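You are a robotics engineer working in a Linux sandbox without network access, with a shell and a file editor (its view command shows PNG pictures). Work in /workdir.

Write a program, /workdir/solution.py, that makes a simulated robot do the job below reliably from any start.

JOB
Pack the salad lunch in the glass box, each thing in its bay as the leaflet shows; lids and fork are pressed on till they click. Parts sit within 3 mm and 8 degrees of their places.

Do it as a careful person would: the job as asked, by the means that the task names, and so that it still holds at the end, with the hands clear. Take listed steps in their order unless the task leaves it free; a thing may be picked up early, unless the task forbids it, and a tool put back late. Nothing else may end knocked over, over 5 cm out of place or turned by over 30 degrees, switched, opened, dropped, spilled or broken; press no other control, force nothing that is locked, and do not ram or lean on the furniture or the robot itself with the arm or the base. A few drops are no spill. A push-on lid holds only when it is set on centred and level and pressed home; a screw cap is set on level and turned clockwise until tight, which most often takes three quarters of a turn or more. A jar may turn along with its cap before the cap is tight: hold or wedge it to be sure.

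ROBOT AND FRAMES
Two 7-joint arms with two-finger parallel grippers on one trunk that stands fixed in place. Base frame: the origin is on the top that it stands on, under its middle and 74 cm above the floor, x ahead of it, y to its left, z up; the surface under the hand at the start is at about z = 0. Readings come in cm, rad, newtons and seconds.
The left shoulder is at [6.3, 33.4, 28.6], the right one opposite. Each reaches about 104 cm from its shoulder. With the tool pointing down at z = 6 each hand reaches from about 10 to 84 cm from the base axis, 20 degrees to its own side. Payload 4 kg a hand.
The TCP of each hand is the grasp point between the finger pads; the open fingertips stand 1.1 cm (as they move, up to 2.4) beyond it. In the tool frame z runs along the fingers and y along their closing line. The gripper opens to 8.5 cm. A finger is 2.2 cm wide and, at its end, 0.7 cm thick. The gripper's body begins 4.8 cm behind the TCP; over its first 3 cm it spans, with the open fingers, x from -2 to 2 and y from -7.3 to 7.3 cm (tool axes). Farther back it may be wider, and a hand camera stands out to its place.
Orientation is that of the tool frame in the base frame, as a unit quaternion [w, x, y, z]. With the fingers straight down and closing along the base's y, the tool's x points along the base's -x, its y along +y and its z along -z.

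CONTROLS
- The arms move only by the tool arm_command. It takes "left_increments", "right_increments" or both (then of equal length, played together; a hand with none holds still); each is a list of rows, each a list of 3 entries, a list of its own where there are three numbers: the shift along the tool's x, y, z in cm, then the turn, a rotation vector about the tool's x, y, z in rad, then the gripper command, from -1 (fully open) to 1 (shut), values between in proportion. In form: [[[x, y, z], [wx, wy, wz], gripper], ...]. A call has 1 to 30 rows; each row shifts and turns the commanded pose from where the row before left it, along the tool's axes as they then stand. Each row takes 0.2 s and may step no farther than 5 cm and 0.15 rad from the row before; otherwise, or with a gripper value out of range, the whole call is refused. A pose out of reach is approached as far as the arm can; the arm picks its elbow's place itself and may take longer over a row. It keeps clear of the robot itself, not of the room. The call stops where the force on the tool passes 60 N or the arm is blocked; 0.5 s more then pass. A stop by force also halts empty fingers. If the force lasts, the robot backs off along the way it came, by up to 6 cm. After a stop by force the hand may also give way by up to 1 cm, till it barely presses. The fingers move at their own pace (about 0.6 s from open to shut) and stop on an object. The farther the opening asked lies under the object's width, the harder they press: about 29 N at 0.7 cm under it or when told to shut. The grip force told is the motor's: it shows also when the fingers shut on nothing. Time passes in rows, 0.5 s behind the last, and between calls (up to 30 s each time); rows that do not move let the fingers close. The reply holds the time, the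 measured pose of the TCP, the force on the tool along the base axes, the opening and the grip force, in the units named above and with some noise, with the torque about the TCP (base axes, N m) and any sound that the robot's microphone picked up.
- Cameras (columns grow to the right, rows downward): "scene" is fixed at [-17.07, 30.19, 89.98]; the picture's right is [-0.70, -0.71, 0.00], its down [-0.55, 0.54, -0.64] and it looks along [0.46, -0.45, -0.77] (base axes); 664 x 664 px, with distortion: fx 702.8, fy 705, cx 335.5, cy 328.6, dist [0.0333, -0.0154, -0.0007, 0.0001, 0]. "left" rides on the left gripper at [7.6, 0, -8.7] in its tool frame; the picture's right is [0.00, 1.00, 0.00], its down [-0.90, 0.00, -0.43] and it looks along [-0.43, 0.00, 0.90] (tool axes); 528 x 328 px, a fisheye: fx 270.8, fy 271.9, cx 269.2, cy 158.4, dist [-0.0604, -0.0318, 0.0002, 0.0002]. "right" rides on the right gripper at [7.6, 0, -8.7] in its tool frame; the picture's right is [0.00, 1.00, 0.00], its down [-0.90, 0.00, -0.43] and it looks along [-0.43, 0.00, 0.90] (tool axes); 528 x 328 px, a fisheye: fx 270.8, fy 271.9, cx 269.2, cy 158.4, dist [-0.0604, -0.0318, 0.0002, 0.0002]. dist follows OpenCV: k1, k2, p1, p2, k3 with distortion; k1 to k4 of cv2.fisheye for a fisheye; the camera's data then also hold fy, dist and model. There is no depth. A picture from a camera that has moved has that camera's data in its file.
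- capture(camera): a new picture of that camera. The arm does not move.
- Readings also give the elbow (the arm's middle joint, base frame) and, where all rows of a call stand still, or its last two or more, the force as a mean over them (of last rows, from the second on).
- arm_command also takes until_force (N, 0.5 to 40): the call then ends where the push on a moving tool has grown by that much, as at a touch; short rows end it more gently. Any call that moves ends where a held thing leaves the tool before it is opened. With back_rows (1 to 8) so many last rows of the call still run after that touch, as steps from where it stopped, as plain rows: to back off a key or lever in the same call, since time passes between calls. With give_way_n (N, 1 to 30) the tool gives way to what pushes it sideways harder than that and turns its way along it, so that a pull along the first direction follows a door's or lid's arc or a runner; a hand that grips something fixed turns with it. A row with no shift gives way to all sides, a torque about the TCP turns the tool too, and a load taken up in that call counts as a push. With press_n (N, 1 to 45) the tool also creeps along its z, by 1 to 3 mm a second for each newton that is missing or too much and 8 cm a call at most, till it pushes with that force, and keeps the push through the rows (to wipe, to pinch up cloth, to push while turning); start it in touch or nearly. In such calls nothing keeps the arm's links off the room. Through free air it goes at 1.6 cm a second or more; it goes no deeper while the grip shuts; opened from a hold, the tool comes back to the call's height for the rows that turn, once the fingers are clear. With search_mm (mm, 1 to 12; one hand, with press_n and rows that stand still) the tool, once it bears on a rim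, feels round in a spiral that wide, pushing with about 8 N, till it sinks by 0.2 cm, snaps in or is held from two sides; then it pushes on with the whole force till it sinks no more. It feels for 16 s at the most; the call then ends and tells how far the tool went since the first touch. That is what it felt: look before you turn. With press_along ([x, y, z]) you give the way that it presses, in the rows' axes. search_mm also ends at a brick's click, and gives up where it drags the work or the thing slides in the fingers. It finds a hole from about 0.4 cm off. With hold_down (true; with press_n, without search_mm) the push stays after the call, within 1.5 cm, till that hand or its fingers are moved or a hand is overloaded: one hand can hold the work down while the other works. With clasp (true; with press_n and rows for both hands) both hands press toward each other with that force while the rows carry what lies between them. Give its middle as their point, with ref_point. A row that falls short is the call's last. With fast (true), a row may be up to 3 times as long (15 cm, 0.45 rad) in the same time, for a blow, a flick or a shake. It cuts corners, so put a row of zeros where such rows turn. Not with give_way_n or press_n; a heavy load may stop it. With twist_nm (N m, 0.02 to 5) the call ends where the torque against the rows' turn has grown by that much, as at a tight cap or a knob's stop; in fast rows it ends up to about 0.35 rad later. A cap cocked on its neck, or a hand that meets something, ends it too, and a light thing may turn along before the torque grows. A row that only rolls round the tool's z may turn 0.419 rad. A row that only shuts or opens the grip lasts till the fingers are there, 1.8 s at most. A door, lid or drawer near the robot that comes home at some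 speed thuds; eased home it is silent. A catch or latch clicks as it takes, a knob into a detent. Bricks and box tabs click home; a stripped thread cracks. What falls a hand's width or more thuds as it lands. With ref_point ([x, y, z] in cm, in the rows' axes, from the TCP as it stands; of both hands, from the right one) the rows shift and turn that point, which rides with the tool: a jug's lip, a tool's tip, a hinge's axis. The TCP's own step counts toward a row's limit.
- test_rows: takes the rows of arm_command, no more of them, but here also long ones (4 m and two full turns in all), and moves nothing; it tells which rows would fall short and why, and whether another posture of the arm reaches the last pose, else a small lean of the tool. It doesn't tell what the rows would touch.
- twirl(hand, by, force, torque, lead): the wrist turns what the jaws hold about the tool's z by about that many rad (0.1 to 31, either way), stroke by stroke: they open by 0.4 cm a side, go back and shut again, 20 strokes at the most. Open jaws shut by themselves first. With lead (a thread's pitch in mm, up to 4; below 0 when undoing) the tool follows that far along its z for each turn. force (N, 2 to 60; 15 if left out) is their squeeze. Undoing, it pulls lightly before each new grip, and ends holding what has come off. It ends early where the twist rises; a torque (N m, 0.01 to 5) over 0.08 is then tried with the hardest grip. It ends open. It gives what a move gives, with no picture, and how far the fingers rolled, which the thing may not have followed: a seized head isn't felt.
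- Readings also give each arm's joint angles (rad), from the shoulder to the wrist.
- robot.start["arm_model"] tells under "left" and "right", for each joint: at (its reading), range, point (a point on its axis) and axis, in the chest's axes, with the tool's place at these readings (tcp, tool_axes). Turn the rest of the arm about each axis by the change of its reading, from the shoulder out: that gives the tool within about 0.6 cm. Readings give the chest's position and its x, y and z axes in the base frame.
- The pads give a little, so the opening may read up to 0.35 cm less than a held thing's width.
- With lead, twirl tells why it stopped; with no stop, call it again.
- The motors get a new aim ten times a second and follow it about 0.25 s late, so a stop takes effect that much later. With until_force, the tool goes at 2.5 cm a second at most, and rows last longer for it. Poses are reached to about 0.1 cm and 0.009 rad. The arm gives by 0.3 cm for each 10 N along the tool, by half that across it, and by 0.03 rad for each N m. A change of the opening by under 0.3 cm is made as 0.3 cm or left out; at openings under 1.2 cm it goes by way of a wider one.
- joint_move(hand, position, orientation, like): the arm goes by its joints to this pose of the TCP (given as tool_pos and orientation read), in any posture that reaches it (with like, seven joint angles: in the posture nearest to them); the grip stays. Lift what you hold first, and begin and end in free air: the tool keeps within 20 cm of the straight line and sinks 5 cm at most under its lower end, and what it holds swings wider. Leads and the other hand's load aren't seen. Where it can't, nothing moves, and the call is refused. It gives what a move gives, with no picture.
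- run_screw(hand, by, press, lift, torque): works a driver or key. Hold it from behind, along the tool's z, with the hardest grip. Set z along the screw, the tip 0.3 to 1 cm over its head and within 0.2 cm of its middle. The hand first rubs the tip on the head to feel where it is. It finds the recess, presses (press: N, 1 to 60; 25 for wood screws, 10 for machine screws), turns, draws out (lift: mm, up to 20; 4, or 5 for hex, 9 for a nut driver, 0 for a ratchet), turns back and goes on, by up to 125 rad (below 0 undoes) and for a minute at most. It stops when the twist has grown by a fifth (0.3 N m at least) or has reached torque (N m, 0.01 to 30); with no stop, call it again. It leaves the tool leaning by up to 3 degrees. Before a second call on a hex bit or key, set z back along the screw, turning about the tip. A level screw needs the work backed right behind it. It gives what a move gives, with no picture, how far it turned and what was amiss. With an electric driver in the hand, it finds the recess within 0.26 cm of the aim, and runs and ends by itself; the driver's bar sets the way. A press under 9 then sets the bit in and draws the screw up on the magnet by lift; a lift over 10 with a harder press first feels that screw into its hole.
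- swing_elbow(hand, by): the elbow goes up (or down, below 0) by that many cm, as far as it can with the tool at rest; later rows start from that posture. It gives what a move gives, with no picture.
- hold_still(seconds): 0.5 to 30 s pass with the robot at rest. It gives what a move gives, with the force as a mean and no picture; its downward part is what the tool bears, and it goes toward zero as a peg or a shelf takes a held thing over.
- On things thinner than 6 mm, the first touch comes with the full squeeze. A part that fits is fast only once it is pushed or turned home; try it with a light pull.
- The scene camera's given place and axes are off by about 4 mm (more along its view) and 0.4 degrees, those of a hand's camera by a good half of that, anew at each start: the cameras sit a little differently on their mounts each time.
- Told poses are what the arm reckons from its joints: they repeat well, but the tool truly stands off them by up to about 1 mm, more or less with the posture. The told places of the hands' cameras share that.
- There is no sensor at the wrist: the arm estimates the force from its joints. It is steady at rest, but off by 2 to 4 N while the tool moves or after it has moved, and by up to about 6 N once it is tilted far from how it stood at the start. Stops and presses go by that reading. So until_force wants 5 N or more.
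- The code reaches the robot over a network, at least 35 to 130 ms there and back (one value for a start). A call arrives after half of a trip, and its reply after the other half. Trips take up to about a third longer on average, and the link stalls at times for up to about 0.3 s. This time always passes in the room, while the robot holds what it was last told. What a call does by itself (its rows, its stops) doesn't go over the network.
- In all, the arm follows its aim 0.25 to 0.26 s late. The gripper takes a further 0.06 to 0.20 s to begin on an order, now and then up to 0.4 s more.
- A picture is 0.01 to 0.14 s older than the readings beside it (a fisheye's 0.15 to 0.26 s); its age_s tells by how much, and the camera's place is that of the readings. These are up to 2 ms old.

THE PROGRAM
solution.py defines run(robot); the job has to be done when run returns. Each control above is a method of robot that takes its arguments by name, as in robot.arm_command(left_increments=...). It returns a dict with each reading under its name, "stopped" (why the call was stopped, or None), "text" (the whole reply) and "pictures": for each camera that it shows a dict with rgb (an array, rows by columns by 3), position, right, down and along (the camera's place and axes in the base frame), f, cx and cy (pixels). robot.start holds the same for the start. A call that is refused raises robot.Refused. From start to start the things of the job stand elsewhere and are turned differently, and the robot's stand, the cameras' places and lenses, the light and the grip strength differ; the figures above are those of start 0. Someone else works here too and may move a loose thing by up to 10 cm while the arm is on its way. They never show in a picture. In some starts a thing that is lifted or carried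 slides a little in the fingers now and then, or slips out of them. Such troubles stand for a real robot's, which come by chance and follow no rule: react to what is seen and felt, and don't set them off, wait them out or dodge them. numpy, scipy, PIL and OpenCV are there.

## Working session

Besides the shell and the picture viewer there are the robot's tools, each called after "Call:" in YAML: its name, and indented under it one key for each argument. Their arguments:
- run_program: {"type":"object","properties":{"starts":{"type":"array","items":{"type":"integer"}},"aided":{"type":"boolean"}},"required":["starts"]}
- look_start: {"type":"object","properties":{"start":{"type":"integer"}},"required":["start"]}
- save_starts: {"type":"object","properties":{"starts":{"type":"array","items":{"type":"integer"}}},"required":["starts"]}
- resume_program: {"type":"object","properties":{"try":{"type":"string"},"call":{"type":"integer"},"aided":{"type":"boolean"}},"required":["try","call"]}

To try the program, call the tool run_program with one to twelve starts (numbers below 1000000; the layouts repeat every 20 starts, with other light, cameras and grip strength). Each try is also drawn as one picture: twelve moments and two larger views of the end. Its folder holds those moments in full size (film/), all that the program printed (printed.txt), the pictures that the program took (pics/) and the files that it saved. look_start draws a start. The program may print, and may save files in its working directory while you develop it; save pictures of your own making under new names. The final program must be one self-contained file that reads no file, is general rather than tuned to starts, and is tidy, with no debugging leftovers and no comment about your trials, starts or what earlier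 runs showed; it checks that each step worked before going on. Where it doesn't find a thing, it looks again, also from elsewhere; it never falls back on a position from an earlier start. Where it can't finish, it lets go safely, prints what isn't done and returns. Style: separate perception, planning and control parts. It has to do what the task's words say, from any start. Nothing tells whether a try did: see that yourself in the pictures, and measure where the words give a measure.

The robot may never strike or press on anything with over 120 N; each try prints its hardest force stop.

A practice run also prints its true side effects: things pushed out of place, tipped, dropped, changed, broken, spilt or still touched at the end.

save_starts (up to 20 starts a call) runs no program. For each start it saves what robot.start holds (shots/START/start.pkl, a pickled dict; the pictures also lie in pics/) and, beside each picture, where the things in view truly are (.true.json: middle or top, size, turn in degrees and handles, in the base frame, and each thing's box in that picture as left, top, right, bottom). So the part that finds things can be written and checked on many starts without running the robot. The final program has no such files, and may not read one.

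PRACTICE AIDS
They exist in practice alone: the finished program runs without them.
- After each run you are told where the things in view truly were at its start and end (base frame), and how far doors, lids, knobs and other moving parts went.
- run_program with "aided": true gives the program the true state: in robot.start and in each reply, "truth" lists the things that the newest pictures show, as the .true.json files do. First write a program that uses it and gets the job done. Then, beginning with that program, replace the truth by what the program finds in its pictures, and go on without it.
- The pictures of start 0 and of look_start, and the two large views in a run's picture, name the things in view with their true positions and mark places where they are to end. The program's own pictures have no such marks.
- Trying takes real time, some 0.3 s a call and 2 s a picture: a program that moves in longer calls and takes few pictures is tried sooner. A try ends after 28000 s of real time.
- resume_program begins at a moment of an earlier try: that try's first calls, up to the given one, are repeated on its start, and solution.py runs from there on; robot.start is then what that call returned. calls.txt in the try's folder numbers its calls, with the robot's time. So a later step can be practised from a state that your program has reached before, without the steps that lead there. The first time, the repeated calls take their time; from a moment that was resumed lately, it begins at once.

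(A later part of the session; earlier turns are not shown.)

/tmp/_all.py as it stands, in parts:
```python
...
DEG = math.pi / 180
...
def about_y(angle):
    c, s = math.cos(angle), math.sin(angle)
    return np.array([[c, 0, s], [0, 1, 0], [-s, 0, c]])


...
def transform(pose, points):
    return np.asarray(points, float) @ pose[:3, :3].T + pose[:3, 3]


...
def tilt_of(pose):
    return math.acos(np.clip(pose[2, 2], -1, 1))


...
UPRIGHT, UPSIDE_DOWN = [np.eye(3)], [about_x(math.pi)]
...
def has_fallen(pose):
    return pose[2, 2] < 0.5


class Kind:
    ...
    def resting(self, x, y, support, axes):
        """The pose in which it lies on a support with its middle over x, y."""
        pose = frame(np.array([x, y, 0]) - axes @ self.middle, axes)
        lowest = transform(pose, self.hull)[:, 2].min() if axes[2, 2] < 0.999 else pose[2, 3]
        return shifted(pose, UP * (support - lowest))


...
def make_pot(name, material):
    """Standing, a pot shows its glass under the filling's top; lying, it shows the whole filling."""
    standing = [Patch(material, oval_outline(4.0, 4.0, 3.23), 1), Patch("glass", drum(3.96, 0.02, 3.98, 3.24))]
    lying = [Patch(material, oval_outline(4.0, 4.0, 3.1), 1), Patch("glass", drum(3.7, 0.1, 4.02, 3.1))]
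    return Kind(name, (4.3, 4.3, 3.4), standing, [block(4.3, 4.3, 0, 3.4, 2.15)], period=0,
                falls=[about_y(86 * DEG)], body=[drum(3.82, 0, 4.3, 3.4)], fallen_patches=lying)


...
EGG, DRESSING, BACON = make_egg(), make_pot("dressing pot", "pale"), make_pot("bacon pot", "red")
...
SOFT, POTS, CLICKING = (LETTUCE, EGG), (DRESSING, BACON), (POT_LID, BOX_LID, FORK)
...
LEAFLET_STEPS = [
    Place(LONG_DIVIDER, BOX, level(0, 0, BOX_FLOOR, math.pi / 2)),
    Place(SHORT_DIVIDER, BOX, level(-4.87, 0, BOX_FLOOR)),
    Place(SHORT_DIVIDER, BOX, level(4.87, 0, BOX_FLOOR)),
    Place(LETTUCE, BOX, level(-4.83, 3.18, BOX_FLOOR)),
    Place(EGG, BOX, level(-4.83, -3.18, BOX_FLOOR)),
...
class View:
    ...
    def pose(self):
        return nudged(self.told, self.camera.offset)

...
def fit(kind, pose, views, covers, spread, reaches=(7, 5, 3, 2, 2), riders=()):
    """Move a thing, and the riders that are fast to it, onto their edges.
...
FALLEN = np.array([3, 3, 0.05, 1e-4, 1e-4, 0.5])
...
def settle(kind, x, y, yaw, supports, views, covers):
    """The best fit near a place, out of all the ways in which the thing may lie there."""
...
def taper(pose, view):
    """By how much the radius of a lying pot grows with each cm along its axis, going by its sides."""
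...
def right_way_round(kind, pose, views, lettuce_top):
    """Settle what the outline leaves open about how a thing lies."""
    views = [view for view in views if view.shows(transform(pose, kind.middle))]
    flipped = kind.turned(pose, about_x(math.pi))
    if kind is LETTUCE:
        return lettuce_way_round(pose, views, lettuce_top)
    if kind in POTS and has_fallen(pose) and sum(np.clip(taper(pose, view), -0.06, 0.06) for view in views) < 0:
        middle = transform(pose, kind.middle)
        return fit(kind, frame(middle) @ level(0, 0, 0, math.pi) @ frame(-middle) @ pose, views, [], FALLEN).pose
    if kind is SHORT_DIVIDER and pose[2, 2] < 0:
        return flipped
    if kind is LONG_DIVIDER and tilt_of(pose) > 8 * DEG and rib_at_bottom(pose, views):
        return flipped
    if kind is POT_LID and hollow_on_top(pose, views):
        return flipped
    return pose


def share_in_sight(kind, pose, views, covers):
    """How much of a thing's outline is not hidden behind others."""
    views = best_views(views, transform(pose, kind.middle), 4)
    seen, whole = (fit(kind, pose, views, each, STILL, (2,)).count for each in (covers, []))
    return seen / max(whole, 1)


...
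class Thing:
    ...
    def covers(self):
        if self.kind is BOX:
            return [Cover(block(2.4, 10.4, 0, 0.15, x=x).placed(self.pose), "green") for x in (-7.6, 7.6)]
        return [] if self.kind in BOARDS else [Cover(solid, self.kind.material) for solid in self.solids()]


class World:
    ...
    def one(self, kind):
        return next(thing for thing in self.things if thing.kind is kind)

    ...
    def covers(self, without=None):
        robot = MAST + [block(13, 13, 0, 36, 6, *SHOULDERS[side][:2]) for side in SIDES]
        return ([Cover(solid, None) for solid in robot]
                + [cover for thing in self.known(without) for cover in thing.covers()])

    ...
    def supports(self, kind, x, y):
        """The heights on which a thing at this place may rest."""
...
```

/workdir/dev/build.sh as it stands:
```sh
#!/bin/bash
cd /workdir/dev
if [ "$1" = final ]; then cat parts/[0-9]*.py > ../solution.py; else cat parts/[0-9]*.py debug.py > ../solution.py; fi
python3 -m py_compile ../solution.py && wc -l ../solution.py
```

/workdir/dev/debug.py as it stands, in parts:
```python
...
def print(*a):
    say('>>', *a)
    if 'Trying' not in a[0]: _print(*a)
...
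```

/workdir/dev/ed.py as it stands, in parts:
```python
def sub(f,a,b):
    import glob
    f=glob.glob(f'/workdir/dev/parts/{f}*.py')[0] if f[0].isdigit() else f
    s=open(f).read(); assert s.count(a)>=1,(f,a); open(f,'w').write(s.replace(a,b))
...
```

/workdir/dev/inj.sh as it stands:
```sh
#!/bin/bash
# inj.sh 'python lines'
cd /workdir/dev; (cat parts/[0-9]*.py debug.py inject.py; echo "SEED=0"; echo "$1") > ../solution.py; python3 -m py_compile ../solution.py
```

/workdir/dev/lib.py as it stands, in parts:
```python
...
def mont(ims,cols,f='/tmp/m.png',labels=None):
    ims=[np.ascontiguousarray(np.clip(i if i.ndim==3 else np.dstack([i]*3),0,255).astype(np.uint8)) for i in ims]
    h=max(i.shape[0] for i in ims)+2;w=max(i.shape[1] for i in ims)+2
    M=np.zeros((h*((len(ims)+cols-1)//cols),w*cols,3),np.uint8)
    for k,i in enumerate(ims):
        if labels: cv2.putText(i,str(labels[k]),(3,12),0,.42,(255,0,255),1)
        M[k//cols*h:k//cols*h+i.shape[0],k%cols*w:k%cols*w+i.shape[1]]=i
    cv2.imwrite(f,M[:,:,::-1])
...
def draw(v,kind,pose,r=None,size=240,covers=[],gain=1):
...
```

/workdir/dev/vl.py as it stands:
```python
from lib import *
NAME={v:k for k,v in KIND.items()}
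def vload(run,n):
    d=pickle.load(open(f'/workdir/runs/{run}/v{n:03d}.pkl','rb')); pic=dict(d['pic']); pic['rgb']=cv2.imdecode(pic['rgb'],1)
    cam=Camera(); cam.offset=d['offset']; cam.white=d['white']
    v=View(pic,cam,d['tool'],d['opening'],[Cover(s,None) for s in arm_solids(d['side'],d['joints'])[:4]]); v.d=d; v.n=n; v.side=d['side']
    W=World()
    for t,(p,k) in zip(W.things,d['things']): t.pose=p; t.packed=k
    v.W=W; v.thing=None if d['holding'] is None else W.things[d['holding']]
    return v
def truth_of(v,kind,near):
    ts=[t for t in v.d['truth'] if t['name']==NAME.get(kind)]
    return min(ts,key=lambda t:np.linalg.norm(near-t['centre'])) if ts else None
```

```bash
cd /workdir/dev; cat up.py; cat r.sh; cat inject.py; cat debug.py; ls ../runs | grep 039
```

```text
from vl import *
def scores(run,ns,kind):
    vs=[vload(run,n) for n in ns]; W=vs[-1].W; t=W.one(kind); tr=truth_of(vs[-1],kind,t.middle); x,y,z=tr['centre']; cov=W.covers(t); z-=1.7
    a=fit(kind,kind.resting(x,y,z,np.eye(3)),vs,cov,RESTING); b=fit(kind,kind.resting(x,y,z,UPSIDE_DOWN[0]),vs,cov,FALLEN)
    print(run,ns,kind.name,tr['tilt'],round(a.score,2),round(b.score,2),a.count,b.count); return vs,a,b
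ims=[]
for run,ns,k in (('039_start4',(201,202),BACON),('039_start4',(205,206),BACON),('037_start9',(87,88),BACON),('037_start9',(85,86),DRESSING)):
    vs,a,b=scores(run,ns,k); ims+=[draw(v,k,p.pose,size=200) for v in vs[:1] for p in (a,b)]
mont(ims,4,'/tmp/o.png')
#!/bin/bash
cd /workdir/dev; PYTHONPATH=/workdir/dev:$PYTHONPATH OMP_NUM_THREADS=1 python3 "$@"
# practice only: let things fall on the way, to exercise the recovery
_set_down = Job.set_down
RNG = []
def set_down(job, hand, move, goals, place):
    thing = hand.thing
    if not RNG: RNG.append(np.random.default_rng(int(job.hands['left'].robot.start['left_tool_pos'][0] * 100) + SEED))
    rng = RNG[0]
    if place and not thing.dropped and not thing.clicked and rng.random() < DROP(thing.kind) and math.dist(thing.origin[:2, 3], move.goal[:2, 3]) > 3:
        d = (move.drop.high.tool[:3, 3] - hand.aim[:3, 3]) * (1, 1, 0); d *= rng.uniform(.1, 1.0) ** 1.5; n = max(1, int(np.linalg.norm(d) / 3.2) + 1)
        step = (d / n @ hand.aim[:3, :3]).tolist(); op = float(np.clip(1 - 2 * (hand.width + 1.3) / 8.5, -1, 1)); grip = hand.grip
        hand.play([[step, [0, 0, 0], grip]] * max(n - 2, 0) + [[step, [0, 0, 0], op]] * min(n + 1, 3)); hand.aim = hand.pose
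        hand.play([[[0, 0, 0], [0, 0, 0], op]] * 2); hand.play(hand.still_rows(2)); say('INJECTED drop of', thing.kind.name, hand.pose[:3, 3])
        raise Trouble('it slipped out')
    return _set_down(job, hand, move, goals, place)
Job.set_down = set_down
def tumble(job, hand, rng):
    """Tip the thing over in the air above a free spot and let it go."""
    thing = hand.thing; spot = Planner(job.world, thing).resting_poses(np.eye(3))[0][:3, 3]
    for k in range(400):
        lean = rng.choice([-1, 1]) * rng.uniform(*TILT)
        axes = about_z(rng.uniform(0, 6.28)) @ tool_axes(0, lean * DEG); tool = frame((spot[0], spot[1], 15), axes)
        ps = postures(hand.side, tool)
        if ps and clearances(hand.side, ps[0].joints, hand.points(), job.obstacles(hand)).min() > 2.5 and route(hand.side, hand.joints, Stop(tool, ps[0]), hand.points(), job.obstacles(hand)): break
    job.travel(hand, Stop(tool, ps[0])); op = float(np.clip(1 - 2 * (hand.width + 1.3) / 8.5, -1, 1))
    hand.play([[[0, 0, 0], [0, 0, 0], op]] * 4); hand.play(hand.still_rows(2)); say('INJECTED tumble of', thing.kind.name, lean, hand.pose[:3, 3])
    raise Trouble('it slipped out')
TUMBLE = lambda k: 0; TILT = (85, 125)
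def set_down2(job, hand, move, goals, place):
    if not RNG: RNG.append(np.random.default_rng(int(job.hands['left'].robot.start['left_tool_pos'][0] * 100) + SEED))
    if place and not hand.thing.dropped and not hand.thing.clicked and RNG[0].random() < TUMBLE(hand.thing.kind): tumble(job, hand, RNG[0])
    return set_down(job, hand, move, goals, place)
Job.set_down = set_down2
OVER = lambda k: 0
def set_down3(job, hand, move, goals, place):
    if not RNG: RNG.append(np.random.default_rng(int(job.hands['left'].robot.start['left_tool_pos'][0] * 100) + SEED))
    rng, thing = RNG[0], hand.thing
    if place and not thing.dropped and not thing.clicked and math.dist(thing.origin[:2, 3], move.goal[:2, 3]) > 3 and rng.random() < OVER(thing.kind):
        job.travel(hand, move.drop.high)
        spot = transform(job.world.box.pose, (rng.uniform(-8, 8), rng.uniform(-5, 5), 0)); way = unit((spot - thing.origin[:3, 3]) * (1, 1, 0))
        now = transform(hand.pose @ hand.held, thing.kind.middle)
        hand.slide(shifted(hand.aim, (spot - now) * (1, 1, 0) - way * 6.5 + UP * rng.uniform(0, 5)))
        step = (way * 2.2 @ hand.aim[:3, :3]).tolist(); op = float(np.clip(1 - 2 * (hand.width + 1.3) / 8.5, -1, 1))
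        hand.play([[step, [0, 0, 0], hand.grip]] + [[step, [0, 0, 0], op]] * 3); hand.aim = hand.pose
        hand.play([[[0, 0, 0], [0, 0, 0], op]] * 2); hand.play(hand.still_rows(2)); say('INJECTED drop of', thing.kind.name, hand.pose[:3, 3])
        raise Trouble('it slipped out')
    return set_down2(job, hand, move, goals, place)
Job.set_down = set_down3


# ---- development hooks (never part of the final program) ----
import pickle, time, traceback, sys, zlib
np.set_printoptions(precision=2, suppress=True, linewidth=200)
DBG = dict(truth=[], n=0, job=None, t=0.0)
TNAME = {BOX: 'glass lunch box', LONG_DIVIDER: 'long divider', SHORT_DIVIDER: 'short divider', LETTUCE: 'lettuce chunk', EGG: 'boiled egg half',
         DRESSING: 'dressing pot', BACON: 'bacon pot', POT_LID: 'pot lid', BOX_LID: 'lunch box lid', FORK: 'travel fork'}
LOG = open('log.txt', 'w'); _print = print
def say(*a): _print(f"#{DBG['calls']}", *a, flush=True, file=LOG)
def print(*a):
    say('>>', *a)
    if 'Trying' not in a[0]: _print(*a)
def vs_truth(kind, pose):
    ts = [t for t in DBG['truth'] if t['name'] == TNAME.get(kind)]
    if not ts or pose is None: return ''
    mid = transform(pose, kind.middle); t = min(ts, key=lambda t: np.linalg.norm(mid - t['centre']))
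    dy = wrapped(yaw_of(pose) - t['yaw'] * DEG, 2 * math.pi if kind in (FORK, EGG, LETTUCE) else math.pi) / DEG * (kind.period > 0)
    return f"err {mid - t['centre']} y{dy:.0f} t{tilt_of(pose) / DEG:.0f}/{t['tilt']}"
class Spy:
    def __init__(s, robot): s.r = robot; s.start = robot.start; s.Refused = robot.Refused; DBG['calls'] = 0
    def __getattr__(s, name):
        def f(**kw):
            DBG['calls'] += 1
            rep = getattr(s.r, name)(**kw)
            DBG['t'] = rep.get('time', DBG['t'])
            if name == 'capture': DBG['truth'] = rep.get('truth') or []; DBG['pic'] = rep['pictures'][kw['camera']]
            for l in rep['text'].split('\n'):
                if l.startswith('heard') or (l.startswith('stopped') and 'as much as was asked' not in l) or 'out of reach' in l: say('  !', name, l[:130])
            return rep
        return f
def hook(owner, name, after):
    old = owner[name] if isinstance(owner, dict) else getattr(owner, name)
    def new(*a, **k):
        t0 = time.process_time(); r = old(*a, **k); DBG['dt'] = time.process_time() - t0
        after(r, *a, **k); return r
    if isinstance(owner, dict): owner[name] = new
    else: setattr(owner, name, new)
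def _look(view, hand):
    DBG['n'] += 1; view.n = DBG['n']; w = DBG['job'].world
    pic = dict(DBG['pic']); pic['rgb'] = cv2.imencode('.png', pic['rgb'])[1]
    pickle.dump(dict(pic=pic, side=hand.side, tool=view.tool, opening=view.opening, joints=hand.joints, truth=DBG['truth'], offset=hand.camera.offset, white=hand.camera.white,
                     things=[(t.pose, t.packed) for t in w.things], held=hand.held if hand.thing else None, holding=w.things.index(hand.thing) if hand.thing else None,
                     caller=[f.name for f in traceback.extract_stack()[-5:-2]]), open(f"v{view.n:03d}.pkl", 'wb'))
hook(Hand, 'look', _look)
ids = lambda views: [v.n for v in views]
hook(World, 'search', lambda r, w, t, views, *a: (not r or DBG.get('ready') or (DBG['truth'] and 0)) and say('search', t.kind.name, r, ids(views)[-3:], t.middle if r else '', vs_truth(t.kind, t.pose)))
hook(Job, 'get_ready', lambda r, j: (DBG.update(ready=1), say('ready', [h.camera.offset.round(3) for h in j.hands.values()])))
hook(globals(), 'settle', lambda r, *a: DBG.update(score=(round(r.score, 2), r.count)))
hook(globals(), 'refit', lambda r, *a, **k: DBG.update(fit=(round(r.score, 2), r.count), fitpose=r.pose))
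hook(World, 'measure', lambda r, w, t, views: say('measure', t.kind.name, r, ids(views), DBG['score'], t.middle, vs_truth(t.kind, t.pose)))
def _follow(r, w, t, views):
    if not r or (t.kind in (BOX, BOX_LID) and len(views) == 1 and DBG['job'].active.thing): say('  follow', t.kind.name, r, ids(views), DBG['fit'], vs_truth(t.kind, t.pose))
hook(World, 'follow', _follow)
def _move(m, p, goals, costs):
    if m is None: say('plan', p.kind.name, None, f"{DBG['dt']:.1f}s")
    elif max(costs.values()) > .3: say('plan', p.kind.name, m.side, 'HANDOVER' * bool(m.meeting), f'w{m.grasp.width:.1f}', 'final' if any(m.goal is g for g in goals) else f'stage {m.goal[:3,3]} t{tilt_of(m.goal)/DEG:.0f}', f"cost {m.grasp.cost:.1f}+{m.pick.cost:.1f}+{m.drop.cost:.1f} lean {math.acos(-m.pick.tool[2,2])/DEG:.0f}/{math.acos(min(1,-m.drop.tool[2,2]))/DEG:.0f} open {m.pick.opening:.1f}/{m.drop.opening:.1f} {DBG['dt']:.1f}s")
hook(Planner, 'next_move', _move)
hook(Hand, 'close_on', lambda r, h, w, g: 0 and 1 or say('  grip', r, h.opening, h.squeeze, 'last look', DBG['n'], DBG['fit'], vs_truth(DBG['thing'].kind, DBG['thing'].pose)))
hook(Hand, 'slide', lambda r, h, t, *a: r or say('    touch', h.pose[:3, 3] - t[:3, 3], f'z {h.pose[2,3]:.2f}'))
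hook(Hand, 'press_down', lambda r, h, f, t: say('  press', r, h.pose[:3, 3]))
_pick = Job.pick
def pick(job, hand, thing, move):
    DBG['thing'] = thing; return _pick(job, hand, thing, move)
Job.pick = pick
_let = Job.let_go
def let_go(job, hand, opening):
    t = hand.thing; say('  let go', 'off', transform(hand.pose @ hand.held, t.kind.middle) - t.middle, hand.opening, hand.squeeze); return _let(job, hand, opening)
Job.let_go = let_go
_lower = Job.lower
def lower(job, hand, goal, site, final):
    held = hand.held; r = _lower(job, hand, goal, site, final)
    if not r: say('  lower blocked at', (hand.pose @ held)[:3, 3] - goal[:3, 3])
    return r
Job.lower = lower
def run(robot):
    job = DBG['job'] = Job(Spy(robot))
    try: job.run()
    except Exception: traceback.print_exc(file=sys.stdout); traceback.print_exc(file=LOG)
    say('pictures', DBG['n'], 'cpu', round(time.process_time()))
hook(Planner, 'best_push', lambda r, p: say('PUSH', r and (r.side, r.shift, r.site.tool[:3, 3], r.site.tool[:3, 2]), f"{DBG['dt']:.1f}s"))
hook(Job, 'drag', lambda r, j, t: say('DRAG', t.kind.name, r))
039_start1
039_start10
039_start13
039_start16
039_start18
039_start19
039_start4
039_start7
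```

```bash
cd /workdir/runs; for d in 039_*; do echo "== $d"; tail -n 4 $d/printed.txt | cut -c1-200; done
```

```text
== 039_start1
Giving up, since the lettuce cannot be gripped where it is. Not packed: lettuce, egg, dressing pot, bacon pot, pot lid, pot lid.
== 039_start10
Giving up, since the egg cannot be gripped where it is. Not packed: egg, dressing pot, bacon pot, pot lid, pot lid.
== 039_start13
The lunch is packed.
== 039_start16
Giving up, since it slipped out. Not packed: egg, dressing pot, bacon pot, pot lid, pot lid.
== 039_start18
Giving up, since the dressing pot is not to be found. Not packed: dressing pot, bacon pot, pot lid, pot lid.
== 039_start19
Giving up, since it slipped out. Not packed: egg, dressing pot, bacon pot, pot lid, pot lid.
== 039_start4
Giving up, since it slipped out. Not packed: pot lid.
== 039_start7
The lunch is packed.
```

```bash
cd /workdir/dev; cat vl.py; cat ed.py; grep -h "measure .* pot " ../runs/036_*/log.txt | head -8; grep -h "measure .* pot " ../runs/036_*/log.txt | grep -v lid | wc -l
```

```text
from lib import *
NAME={v:k for k,v in KIND.items()}
def vload(run,n):
    d=pickle.load(open(f'/workdir/runs/{run}/v{n:03d}.pkl','rb')); pic=dict(d['pic']); pic['rgb']=cv2.imdecode(pic['rgb'],1)
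    cam=Camera(); cam.offset=d['offset']; cam.white=d['white']
    v=View(pic,cam,d['tool'],d['opening'],[Cover(s,None) for s in arm_solids(d['side'],d['joints'])[:4]]); v.d=d; v.n=n; v.side=d['side']
    W=World()
    for t,(p,k) in zip(W.things,d['things']): t.pose=p; t.packed=k
    v.W=W; v.thing=None if d['holding'] is None else W.things[d['holding']]
    return v
def truth_of(v,kind,near):
    ts=[t for t in v.d['truth'] if t['name']==NAME.get(kind)]
    return min(ts,key=lambda t:np.linalg.norm(near-t['centre'])) if ts else None
def sub(f,a,b):
    import glob
    f=glob.glob(f'/workdir/dev/parts/{f}*.py')[0] if f[0].isdigit() else f
    s=open(f).read(); assert s.count(a)>=1,(f,a); open(f,'w').write(s.replace(a,b))
def between(f,a,b,new):
    import glob
    f=glob.glob(f'/workdir/dev/parts/{f}*.py')[0] if f[0].isdigit() else f
    s=open(f).read(); i=s.index(a); j=s.index(b,i+1) if b else len(s); open(f,'w').write(s[:i]+new+s[j:])
#268 measure dressing pot True [54, 55] (0.57, 100) [37.91 -4.09  2.1 ] err [ 0.11 -0.09  0.  ] y0 t86/86
#274 measure dressing pot True [54, 55, 56, 57] (0.61, 256) [37.87 -4.08  2.11] err [ 0.07 -0.08  0.01] y0 t86/86
#302 measure dressing pot True [60, 61] (0.77, 194) [42.04 -4.06  1.7 ] err [ 0.04 -0.06 -0.  ] y0 t0/0
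#329 measure dressing pot True [64, 65] (0.75, 194) [19.31  2.37  2.4 ] err [ 0.01 -0.03  0.  ] y0 t0/0
#339 measure bacon pot True [66, 67] (0.7, 192) [25.13 -6.01  2.22] err [-0.07 -0.01 -0.08] y-0 t22/20
#345 measure bacon pot True [66, 67, 68, 69] (0.69, 365) [25.17 -5.99  2.19] err [-0.03  0.01 -0.11] y-0 t21/20
#372 measure bacon pot True [72, 73] (0.74, 196) [17.57  8.9   2.4 ] err [-0.03  0.1   0.  ] y-0 t0/0
#399 measure bacon pot True [76, 77] (0.75, 195) [17.67  8.72  2.4 ] err [-0.03  0.02  0.  ] y-0 t0/0
72
```

```bash
cd /workdir/dev; cat > t34.py <<'E'
from vl import *
import glob,re,sys
rows=[]
for f in sorted(glob.glob('/workdir/runs/03[4-9]_*/log.txt')):
    run=f.split('/')[-2]
    for l in open(f):
        m=re.match(r'#\d+ measure (dressing|bacon) pot True \[([\d, ]+)\] \(([\d.]+),',l)
        if not m or float(m[3])>=0.72: continue
        kind=DRESSING if m[1]=='dressing' else BACON
        vs=[vload(run,int(n)) for n in m[2].split(',')]; W=vs[-1].W; t=W.one(kind); tr=truth_of(vs[-1],kind,t.middle)
        if tr is None: continue
        x,y,z=tr['centre']; cov=W.covers(t)
        b=max((fit(kind,kind.resting(x,y,s,UPSIDE_DOWN[0]),vs,cov,FALLEN) for s in W.supports(kind,x,y)),key=lambda f:f.score)
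        print(run,m[1],m[2],'tilt',tr['tilt'],'was',m[3],'flipped',round(b.score,2),'!!!'*(b.score>float(m[3])-0.05),flush=True)
E
timeout 550 ./r.sh t34.py
```

```text
034_start44 dressing 49, 50 tilt 86 was 0.51 flipped 0.33 
034_start44 dressing 49, 50, 51, 52 tilt 86 was 0.54 flipped 0.33 
034_start44 dressing 55, 56 tilt 86 was 0.52 flipped 0.34 
034_start44 dressing 55, 56, 57, 58 tilt 86 was 0.52 flipped 0.37 
034_start44 dressing 65, 66 tilt 0 was 0.69 flipped 0.4 
034_start44 bacon 67, 68, 69, 70 tilt 20 was 0.7 flipped 0.39 
034_start45 bacon 53, 54 tilt 0 was 0.71 flipped 0.39 
034_start46 dressing 58, 59 tilt 0 was 0.62 flipped 0.46 
034_start47 bacon 71, 72 tilt 0 was 0.66 flipped 0.47 
034_start48 dressing 55, 56 tilt 0 was 0.69 flipped 0.48 
034_start51 dressing 58, 59 tilt 0 was 0.69 flipped 0.46 
034_start51 bacon 60, 61 tilt 86 was 0.69 flipped 0.4 
034_start51 bacon 60, 61, 62, 63 tilt 86 was 0.61 flipped 0.35 
034_start51 bacon 66, 67 tilt 86 was 0.67 flipped 0.41 
034_start51 bacon 66, 67, 68, 69 tilt 86 was 0.65 flipped 0.39 
034_start53 bacon 53, 54 tilt 0 was 0.61 flipped 0.5 
036_start64 dressing 54, 55 tilt 86 was 0.57 flipped 0.36 
036_start64 dressing 54, 55, 56, 57 tilt 86 was 0.61 flipped 0.36 
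036_start64 bacon 66, 67 tilt 20 was 0.7 flipped 0.45 
036_start64 bacon 66, 67, 68, 69 tilt 20 was 0.69 flipped 0.35 
036_start65 bacon 53, 54 tilt 0 was 0.71 flipped 0.46 
036_start65 bacon 57, 58 tilt 0 was 0.71 flipped 0.47 
036_start66 bacon 55, 56 tilt 0 was 0.71 flipped 0.52 
036_start67 bacon 79, 80 tilt 0 was 0.7 flipped 0.5 
036_start68 dressing 55, 56 tilt 0 was 0.6 flipped 0.45 
036_start68 dressing 59, 60 tilt 0 was 0.62 flipped 0.46 
036_start69 dressing 49, 50 tilt 27 was 0.69 flipped 0.35 
036_start70 dressing 57, 58 tilt 0 was 0.69 flipped 0.45 
036_start70 bacon 59, 60 tilt 0 was 0.71 flipped 0.49 
036_start71 bacon 59, 60 tilt 86 was 0.68 flipped 0.43 
036_start71 bacon 59, 60, 61, 62 tilt 86 was 0.62 flipped 0.41 
036_start71 bacon 65, 66 tilt 86 was 0.69 flipped 0.39 
036_start71 bacon 65, 66, 67, 68 tilt 86 was 0.69 flipped 0.42 
036_start73 bacon 53, 54 tilt 0 was 0.65 flipped 0.5 
036_start74 dressing 47, 48 tilt 86 was 0.61 flipped 0.36 
036_start74 dressing 47, 48, 49, 50 tilt 86 was 0.65 flipped 0.3 
036_start74 dressing 53, 54 tilt 86 was 0.62 flipped 0.39 
036_start74 dressing 53, 54, 55, 56 tilt 86 was 0.62 flipped 0.4 
036_start74 bacon 69, 70 tilt 0 was 0.69 flipped 0.5 
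036_start75 dressing 51, 52 tilt 0 was 0.63 flipped 0.48 
036_start75 bacon 58, 59 tilt 0 was 0.67 flipped 0.6 
037_start12 bacon 66, 67 tilt 180 was 0.5 flipped 0.63 !!!
037_start12 bacon 70, 71 tilt 180 was 0.38 flipped 0.57 !!!
037_start12 bacon 84, 85 tilt 180 was 0.42 flipped 0.56 !!!
037_start12 bacon 122, 123 tilt 180 was 0.42 flipped 0.57 !!!
037_start12 bacon 150, 151 tilt 180 was 0.5 flipped 0.63 !!!
037_start12 bacon 154, 155 tilt 180 was 0.46 flipped 0.69 !!!
037_start15 dressing 60, 61 tilt 0 was 0.62 flipped 0.42 
037_start15 dressing 86, 87 tilt 0 was 0.69 flipped 0.44 
037_start15 bacon 113, 114 tilt 0 was 0.63 flipped 0.51 
037_start17 bacon 62, 63 tilt 0 was 0.7 flipped 0.47 
037_start18 bacon 59, 60 tilt 0 was 0.71 flipped 0.49 
037_start2 bacon 53, 54 tilt 0 was 0.7 flipped 0.5 
037_start2 bacon 57, 58 tilt 0 was 0.69 flipped 0.47 
037_start2 bacon 75, 76 tilt 0 was 0.7 flipped 0.51 
037_start5 dressing 51, 52 tilt 0 was 0.71 flipped 0.34 
037_start5 bacon 101, 102 tilt 0 was 0.71 flipped 0.48 
037_start6 bacon 55, 56 tilt 0 was 0.69 flipped 0.48 
037_start9 dressing 49, 50 tilt 27 was 0.65 flipped 0.36 
038_start70 dressing 51, 52 tilt 0 was 0.71 flipped 0.4 
038_start70 bacon 53, 54 tilt 0 was 0.67 flipped 0.5 
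039_start13 bacon 65, 66 tilt 0 was 0.58 flipped 0.51 
039_start13 bacon 69, 70 tilt 0 was 0.71 flipped 0.45 
039_start18 dressing 84 tilt 88 was 0.5 flipped 0.0 
039_start18 dressing 84, 85, 86 tilt 88 was 0.45 flipped 0.0 
039_start18 dressing 87, 88 tilt 88 was 0.44 flipped 0.22 
039_start18 dressing 201, 202 tilt 88 was 0.47 flipped 0.0 
039_start18 dressing 201, 202, 203, 204 tilt 88 was 0.43 flipped 0.0 
039_start4 dressing 67, 68 tilt 86 was 0.59 flipped 0.38 
039_start4 dressing 67, 68, 69, 70 tilt 86 was 0.57 flipped 0.29 
039_start4 bacon 87, 88 tilt 163 was 0.43 flipped 0.24 
039_start4 bacon 91, 92 tilt 163 was 0.56 flipped 0.14 
039_start4 bacon 95, 96 tilt 163 was 0.47 flipped 0.27 
039_start4 bacon 99, 100 tilt 163 was 0.51 flipped 0.29 
039_start4 bacon 104 tilt 163 was 0.46 flipped 0.21 
039_start4 bacon 107, 108 tilt 163 was 0.52 flipped 0.27 
039_start4 bacon 111, 112 tilt 163 was 0.46 flipped 0.25 
039_start4 bacon 115, 116 tilt 180 was 0.46 flipped 0.67 !!!
039_start4 bacon 119, 120 tilt 180 was 0.45 flipped 0.67 !!!
039_start4 bacon 127, 128 tilt 180 was 0.43 flipped 0.68 !!!
039_start4 bacon 147, 148 tilt 180 was 0.44 flipped 0.62 !!!
039_start4 bacon 177, 178 tilt 180 was 0.43 flipped 0.66 !!!
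039_start4 bacon 181, 182 tilt 180 was 0.44 flipped 0.66 !!!
039_start4 bacon 201, 202 tilt 180 was 0.48 flipped 0.63 !!!
039_start4 bacon 205, 206 tilt 180 was 0.47 flipped 0.62 !!!
039_start4 bacon 225, 226 tilt 180 was 0.51 flipped 0.61 !!!
039_start4 bacon 247, 248 tilt 180 was 0.47 flipped 0.64 !!!
039_start4 bacon 267, 268 tilt 180 was 0.46 flipped 0.58 !!!
039_start4 bacon 271, 272 tilt 180 was 0.43 flipped 0.69 !!!
039_start7 bacon 75, 76 tilt 0 was 0.63 flipped 0.46 
039_start7 dressing 95, 96 tilt 0 was 0.66 flipped 0.5 
039_start7 bacon 97, 98 tilt 0 was 0.67 flipped 0.48 
039_start7 bacon 121, 122 tilt 0 was 0.67 flipped 0.47 
```

```bash
cd /workdir/runs; grep -n "INJECTED" 039_start18/log.txt; awk '/INJECTED drop of dressing/{f=1} f' 039_start18/log.txt | cut -c1-190 | head -70
```

```text
39:#260 INJECTED drop of dressing pot [24.06  8.49 17.1 ]
#260 INJECTED drop of dressing pot [24.06  8.49 17.1 ]
#260 >> Trying again, since it slipped out.
#271 search dressing pot True [52, 53, 54] [50.65 -1.17  4.03] err [28.75 -1.07  1.23] y0 t57/88
#278 measure lettuce True [55, 56] (0.54, 145) [30.95  5.39  2.6 ] err [-0.05 -0.01  0.  ] y-0 t0/0
#285 measure egg True [57, 58] (0.87, 172) [27.07 10.31  1.8 ] err [-0.03  0.01  0.  ] y0 t0/0
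#285 plan dressing pot None 1.5s
#297 measure dressing pot False [59, 60] (0.11, 69) [50.65 -1.17  4.03] err [28.75 -1.07  1.23] y0 t57/88
#297 measure dressing pot False [60] (0.16, 50) [50.65 -1.17  4.03] err [28.75 -1.07  1.23] y0 t57/88
#297 search dressing pot False [60]  err [28.75 -1.07  1.23] y0 t57/88
#327 search dressing pot False [66, 67, 68]  err [28.75 -1.07  1.23] y0 t57/88
#349 search dressing pot False [72, 73, 74]  err [28.75 -1.07  1.23] y0 t57/88
#349 >> Trying again, since the dressing pot is not where it was.
#379 search dressing pot True [80, 81, 82] [58.34 -6.22  2.09] err [36.44 -6.12 -0.71] y-0 t86/88
#379 plan dressing pot None 4.6s
#390 measure dressing pot False [83, 84] (0.39, 14) [58.34 -6.22  2.09] err [36.44 -6.12 -0.71] y-0 t86/88
#390 measure dressing pot True [84] (0.5, 21) [58.54 -7.84  2.6 ] err [36.64 -7.74 -0.2 ] y-0 t75/88
#398 measure dressing pot True [84, 85, 86] (0.45, 63) [58.95 -7.4   2.06] err [37.05 -7.3  -0.74] y0 t86/88
#398 plan dressing pot None 5.1s
#398 PUSH None 28.2s
#398 DRAG dressing pot False
#398 >> Trying again, since the dressing pot cannot be gripped where it is.
#398 plan dressing pot None 4.5s
#406 measure dressing pot True [87, 88] (0.44, 28) [58.92 -7.16  2.09] err [37.02 -7.06 -0.71] y0 t86/88
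#412 measure dressing pot False [87, 88, 89, 90] (0.41, 112) [58.92 -7.16  2.09] err [37.02 -7.06 -0.71] y0 t86/88
#412 search dressing pot True [90] [55.27 -7.25  2.1 ] err [33.37 -7.15 -0.7 ] y0 t86/88
#412 >> Trying again, since the dressing pot is not where it was.
#412 plan dressing pot None 4.6s
#419 measure dressing pot False [91, 92] (0.41, 40) [55.27 -7.25  2.1 ] err [33.37 -7.15 -0.7 ] y0 t86/88
#419 measure dressing pot False [92] (0.0, 0) [55.27 -7.25  2.1 ] err [33.37 -7.15 -0.7 ] y0 t86/88
#419 search dressing pot False [92]  err [33.37 -7.15 -0.7 ] y0 t86/88
#449 search dressing pot False [98, 99, 100]  err [33.37 -7.15 -0.7 ] y0 t86/88
#471 search dressing pot False [104, 105, 106]  err [33.37 -7.15 -0.7 ] y0 t86/88
#471 >> Trying again, since the dressing pot is not where it was.
#501 search dressing pot True [112, 113, 114] [57.48 -6.15  2.09] err [35.58 -6.05 -0.71] y0 t86/88
#501 plan dressing pot None 4.1s
#513 measure dressing pot False [115, 116] (0.2, 16) [57.48 -6.15  2.09] err [35.58 -6.05 -0.71] y0 t86/88
#513 measure dressing pot False [116] (0.2, 16) [57.48 -6.15  2.09] err [35.58 -6.05 -0.71] y0 t86/88
#513 search dressing pot False [116]  err [35.58 -6.05 -0.71] y0 t86/88
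#543 search dressing pot False [122, 123, 124]  err [35.58 -6.05 -0.71] y0 t86/88
#565 search dressing pot False [128, 129, 130]  err [35.58 -6.05 -0.71] y0 t86/88
#565 >> Trying again, since the dressing pot is not where it was.
#595 search dressing pot False [136, 137, 138]  
#617 search dressing pot False [142, 143, 144]  
#617 >> Trying again, since the dressing pot is not to be found.
#647 search dressing pot True [150, 151, 152] [56.38 -5.81  1.7 ] err [34.48 -5.71 -1.1 ] y-0 t0/88
#647 plan dressing pot None 4.6s
#658 measure dressing pot False [153, 154] (0.18, 13) [56.38 -5.81  1.7 ] err [34.48 -5.71 -1.1 ] y-0 t0/88
#658 measure dressing pot False [154] (0.18, 13) [56.38 -5.81  1.7 ] err [34.48 -5.71 -1.1 ] y-0 t0/88
#658 search dressing pot False [154]  err [34.48 -5.71 -1.1 ] y-0 t0/88
#688 search dressing pot False [160, 161, 162]  err [34.48 -5.71 -1.1 ] y-0 t0/88
#710 search dressing pot False [166, 167, 168]  err [34.48 -5.71 -1.1 ] y-0 t0/88
#710 >> Trying again, since the dressing pot is not where it was.
#740 search dressing pot True [174, 175, 176] [56.82 -6.23  2.09] err [34.92 -6.13 -0.71] y0 t86/88
#740 plan dressing pot None 4.1s
#751 measure dressing pot False [177, 178] (0.4, 37) [56.82 -6.23  2.09] err [34.92 -6.13 -0.71] y0 t86/88
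#751 measure dressing pot False [178] (0.4, 37) [56.82 -6.23  2.09] err [34.92 -6.13 -0.71] y0 t86/88
#751 search dressing pot False [178]  err [34.92 -6.13 -0.71] y0 t86/88
#781 search dressing pot False [184, 185, 186]  err [34.92 -6.13 -0.71] y0 t86/88
#803 search dressing pot False [190, 191, 192]  err [34.92 -6.13 -0.71] y0 t86/88
#803 >> Trying again, since the dressing pot is not where it was.
#833 search dressing pot True [198, 199, 200] [57.34 -6.11  2.09] err [35.44 -6.01 -0.71] y0 t86/88
#833 plan dressing pot None 4.7s
#845 measure dressing pot True [201, 202] (0.47, 16) [57.71 -7.76  2.36] err [35.81 -7.66 -0.44] y0 t75/88
#853 measure dressing pot True [201, 202, 203, 204] (0.43, 100) [57.41 -7.37  2.17] err [35.51 -7.27 -0.63] y0 t86/88
#853 plan dressing pot None 5.0s
#853 PUSH ('right', array([0.06, 1.5 , 0.  ]), array([ 56.02, -11.87,   4.54]), array([ 0.02,  0.53, -0.85])) 34.1s
#862 plan dressing pot None 5.0s
#872 measure dressing pot False [205, 206] (0.0, 0) [57.48 -5.9   2.17] err [35.58 -5.8  -0.63] y0 t86/88
#872 measure dressing pot False [206] (0.0, 0) [57.48 -5.9   2.17] err [35.58 -5.8  -0.63] y0 t86/88
#872 search dressing pot False [206]  err [35.58 -5.8  -0.63] y0 t86/88
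```

```bash
cd /workdir/dev; cat > /tmp/e.py <<'E'
from ed import *
sub('14','falls=[about_y(86 * DEG)], body','falls=[about_y(86 * DEG), *UPSIDE_DOWN], body')
sub('23','''    if kind in POTS and has_fallen(pose) and sum(np.clip(taper(pose, view), -0.06, 0.06) for view in views) < 0:''',
'''    if kind in POTS and abs(pose[2, 2]) < 0.5 and sum(np.clip(taper(pose, view), -0.06, 0.06) for view in views) < 0:''')
E
python3 - < /tmp/e.py; ./build.sh; cat lib.py | head -20; cat > t35.py <<'E'
from vl import *
run='039_start18'; vs=[vload(run,n) for n in (52,53,54)]; W=vs[-1].W; t=W.one(DRESSING); cov=W.covers(t)
tr=truth_of(vs[-1],DRESSING,W.box.middle); print(tr)
ims=[]
for p in LEAFLET_STEPS[3:7]:
    x,y,_=(W.box.pose@p.pose)[:3,3]
    f=settle(DRESSING,x,y,0,W.supports(DRESSING,x,y),vs,cov); print(x,y,f.score,f.count,transform(f.pose,DRESSING.middle),tilt_of(f.pose)/DEG,share_in_sight(DRESSING,f.pose,vs,cov))
    ims+=[draw(v,DRESSING,f.pose,size=200) for v in vs]
mont(ims,6,'/tmp/o.png')
E
./r.sh t35.py
```

```text
2374 ../solution.py
import glob, pickle, sys, os, time
_src=''.join(open(f).read() for f in sorted(glob.glob('/workdir/dev/parts/[0-9]*.py')))
open('/tmp/_all.py','w').write(_src)
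exec(compile(_src,'/tmp/_all.py','exec'))
np.set_printoptions(precision=3,suppress=True,linewidth=200)
def load(n):
    d=pickle.load(open(f'/workdir/dev/data/{n}.pkl','rb')); cams={s:Camera() for s in SIDES}; vs=[]
    for e in d['log']:
        v=View(e['pic'],cams[e['side']],e['tool'],e['opening']); v.label=e['label']; v.side=e['side']; vs.append(v)
        ps=postures(v.side,v.tool)
        if ps and v.label=='survey': v.covers=[Cover(q,None) for q in arm_solids(v.side,ps[0].joints)[:4]]
    T={}
    for t in d['truth']: T.setdefault(t['name'],[]).append(t)
    return vs,cams,T
def tpose(t):
    c=t['centre']; return level(c[0],c[1],c[2]-t['size'][2]/2,t['yaw']*DEG)
def ortho(v,pose,xr,yr,res,img=None):
    xs=np.arange(xr[0],xr[1],1/res); ys=np.arange(yr[1],yr[0],-1/res)
    P=transform(pose,np.stack(np.broadcast_arrays(xs[None,:],ys[:,None],0.),-1)); uv=v.project(P).astype(np.float32)
    return cv2.remap(v.rgb if img is None else img,uv[...,0],uv[...,1],cv2.INTER_CUBIC)
{'name': 'dressing pot', 'centre': [21.9, -0.1, 2.8], 'size': [4.3, 4.3, 3.4], 'yaw': 38.0, 'tilt': 88, 'foot_top_z': [0.3, 5.3]}
30.914686745040207 5.4149557631520455 0.38819784878873753 22 [31.17   5.212  2.845] 86.00000863491357 0.21782178217821782
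26.994515624519874 10.42313490783049 0.43245708152083445 48 [26.541  9.867  2.378] 179.99999774112726 0.5
23.30792407596176 -0.5392664024489324 0.28698945477755483 162 [22.297 -0.376  2.4  ] 2.5641652716009667e-05 0.8578947368421053
19.387752955441428 4.468912742229512 0.2877470138841166 102 [19.445  4.349  2.86 ] 86.00011392609646 1.0
```

View /tmp/o.png

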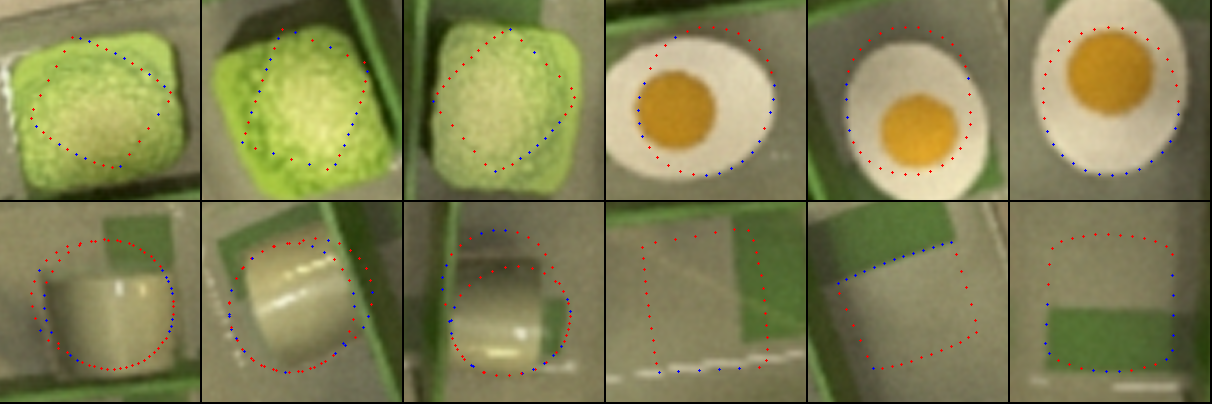

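```bash
cd /workdir/dev; ./inj.sh 'DROP=lambda k:0; OVER=lambda k: k is POT_LID; del LEAFLET_STEPS[9:]; SEED=3'; tail -2 ../solution.py
```

```text
SEED=0
DROP=lambda k:0; OVER=lambda k: k is POT_LID; del LEAFLET_STEPS[9:]; SEED=3
```

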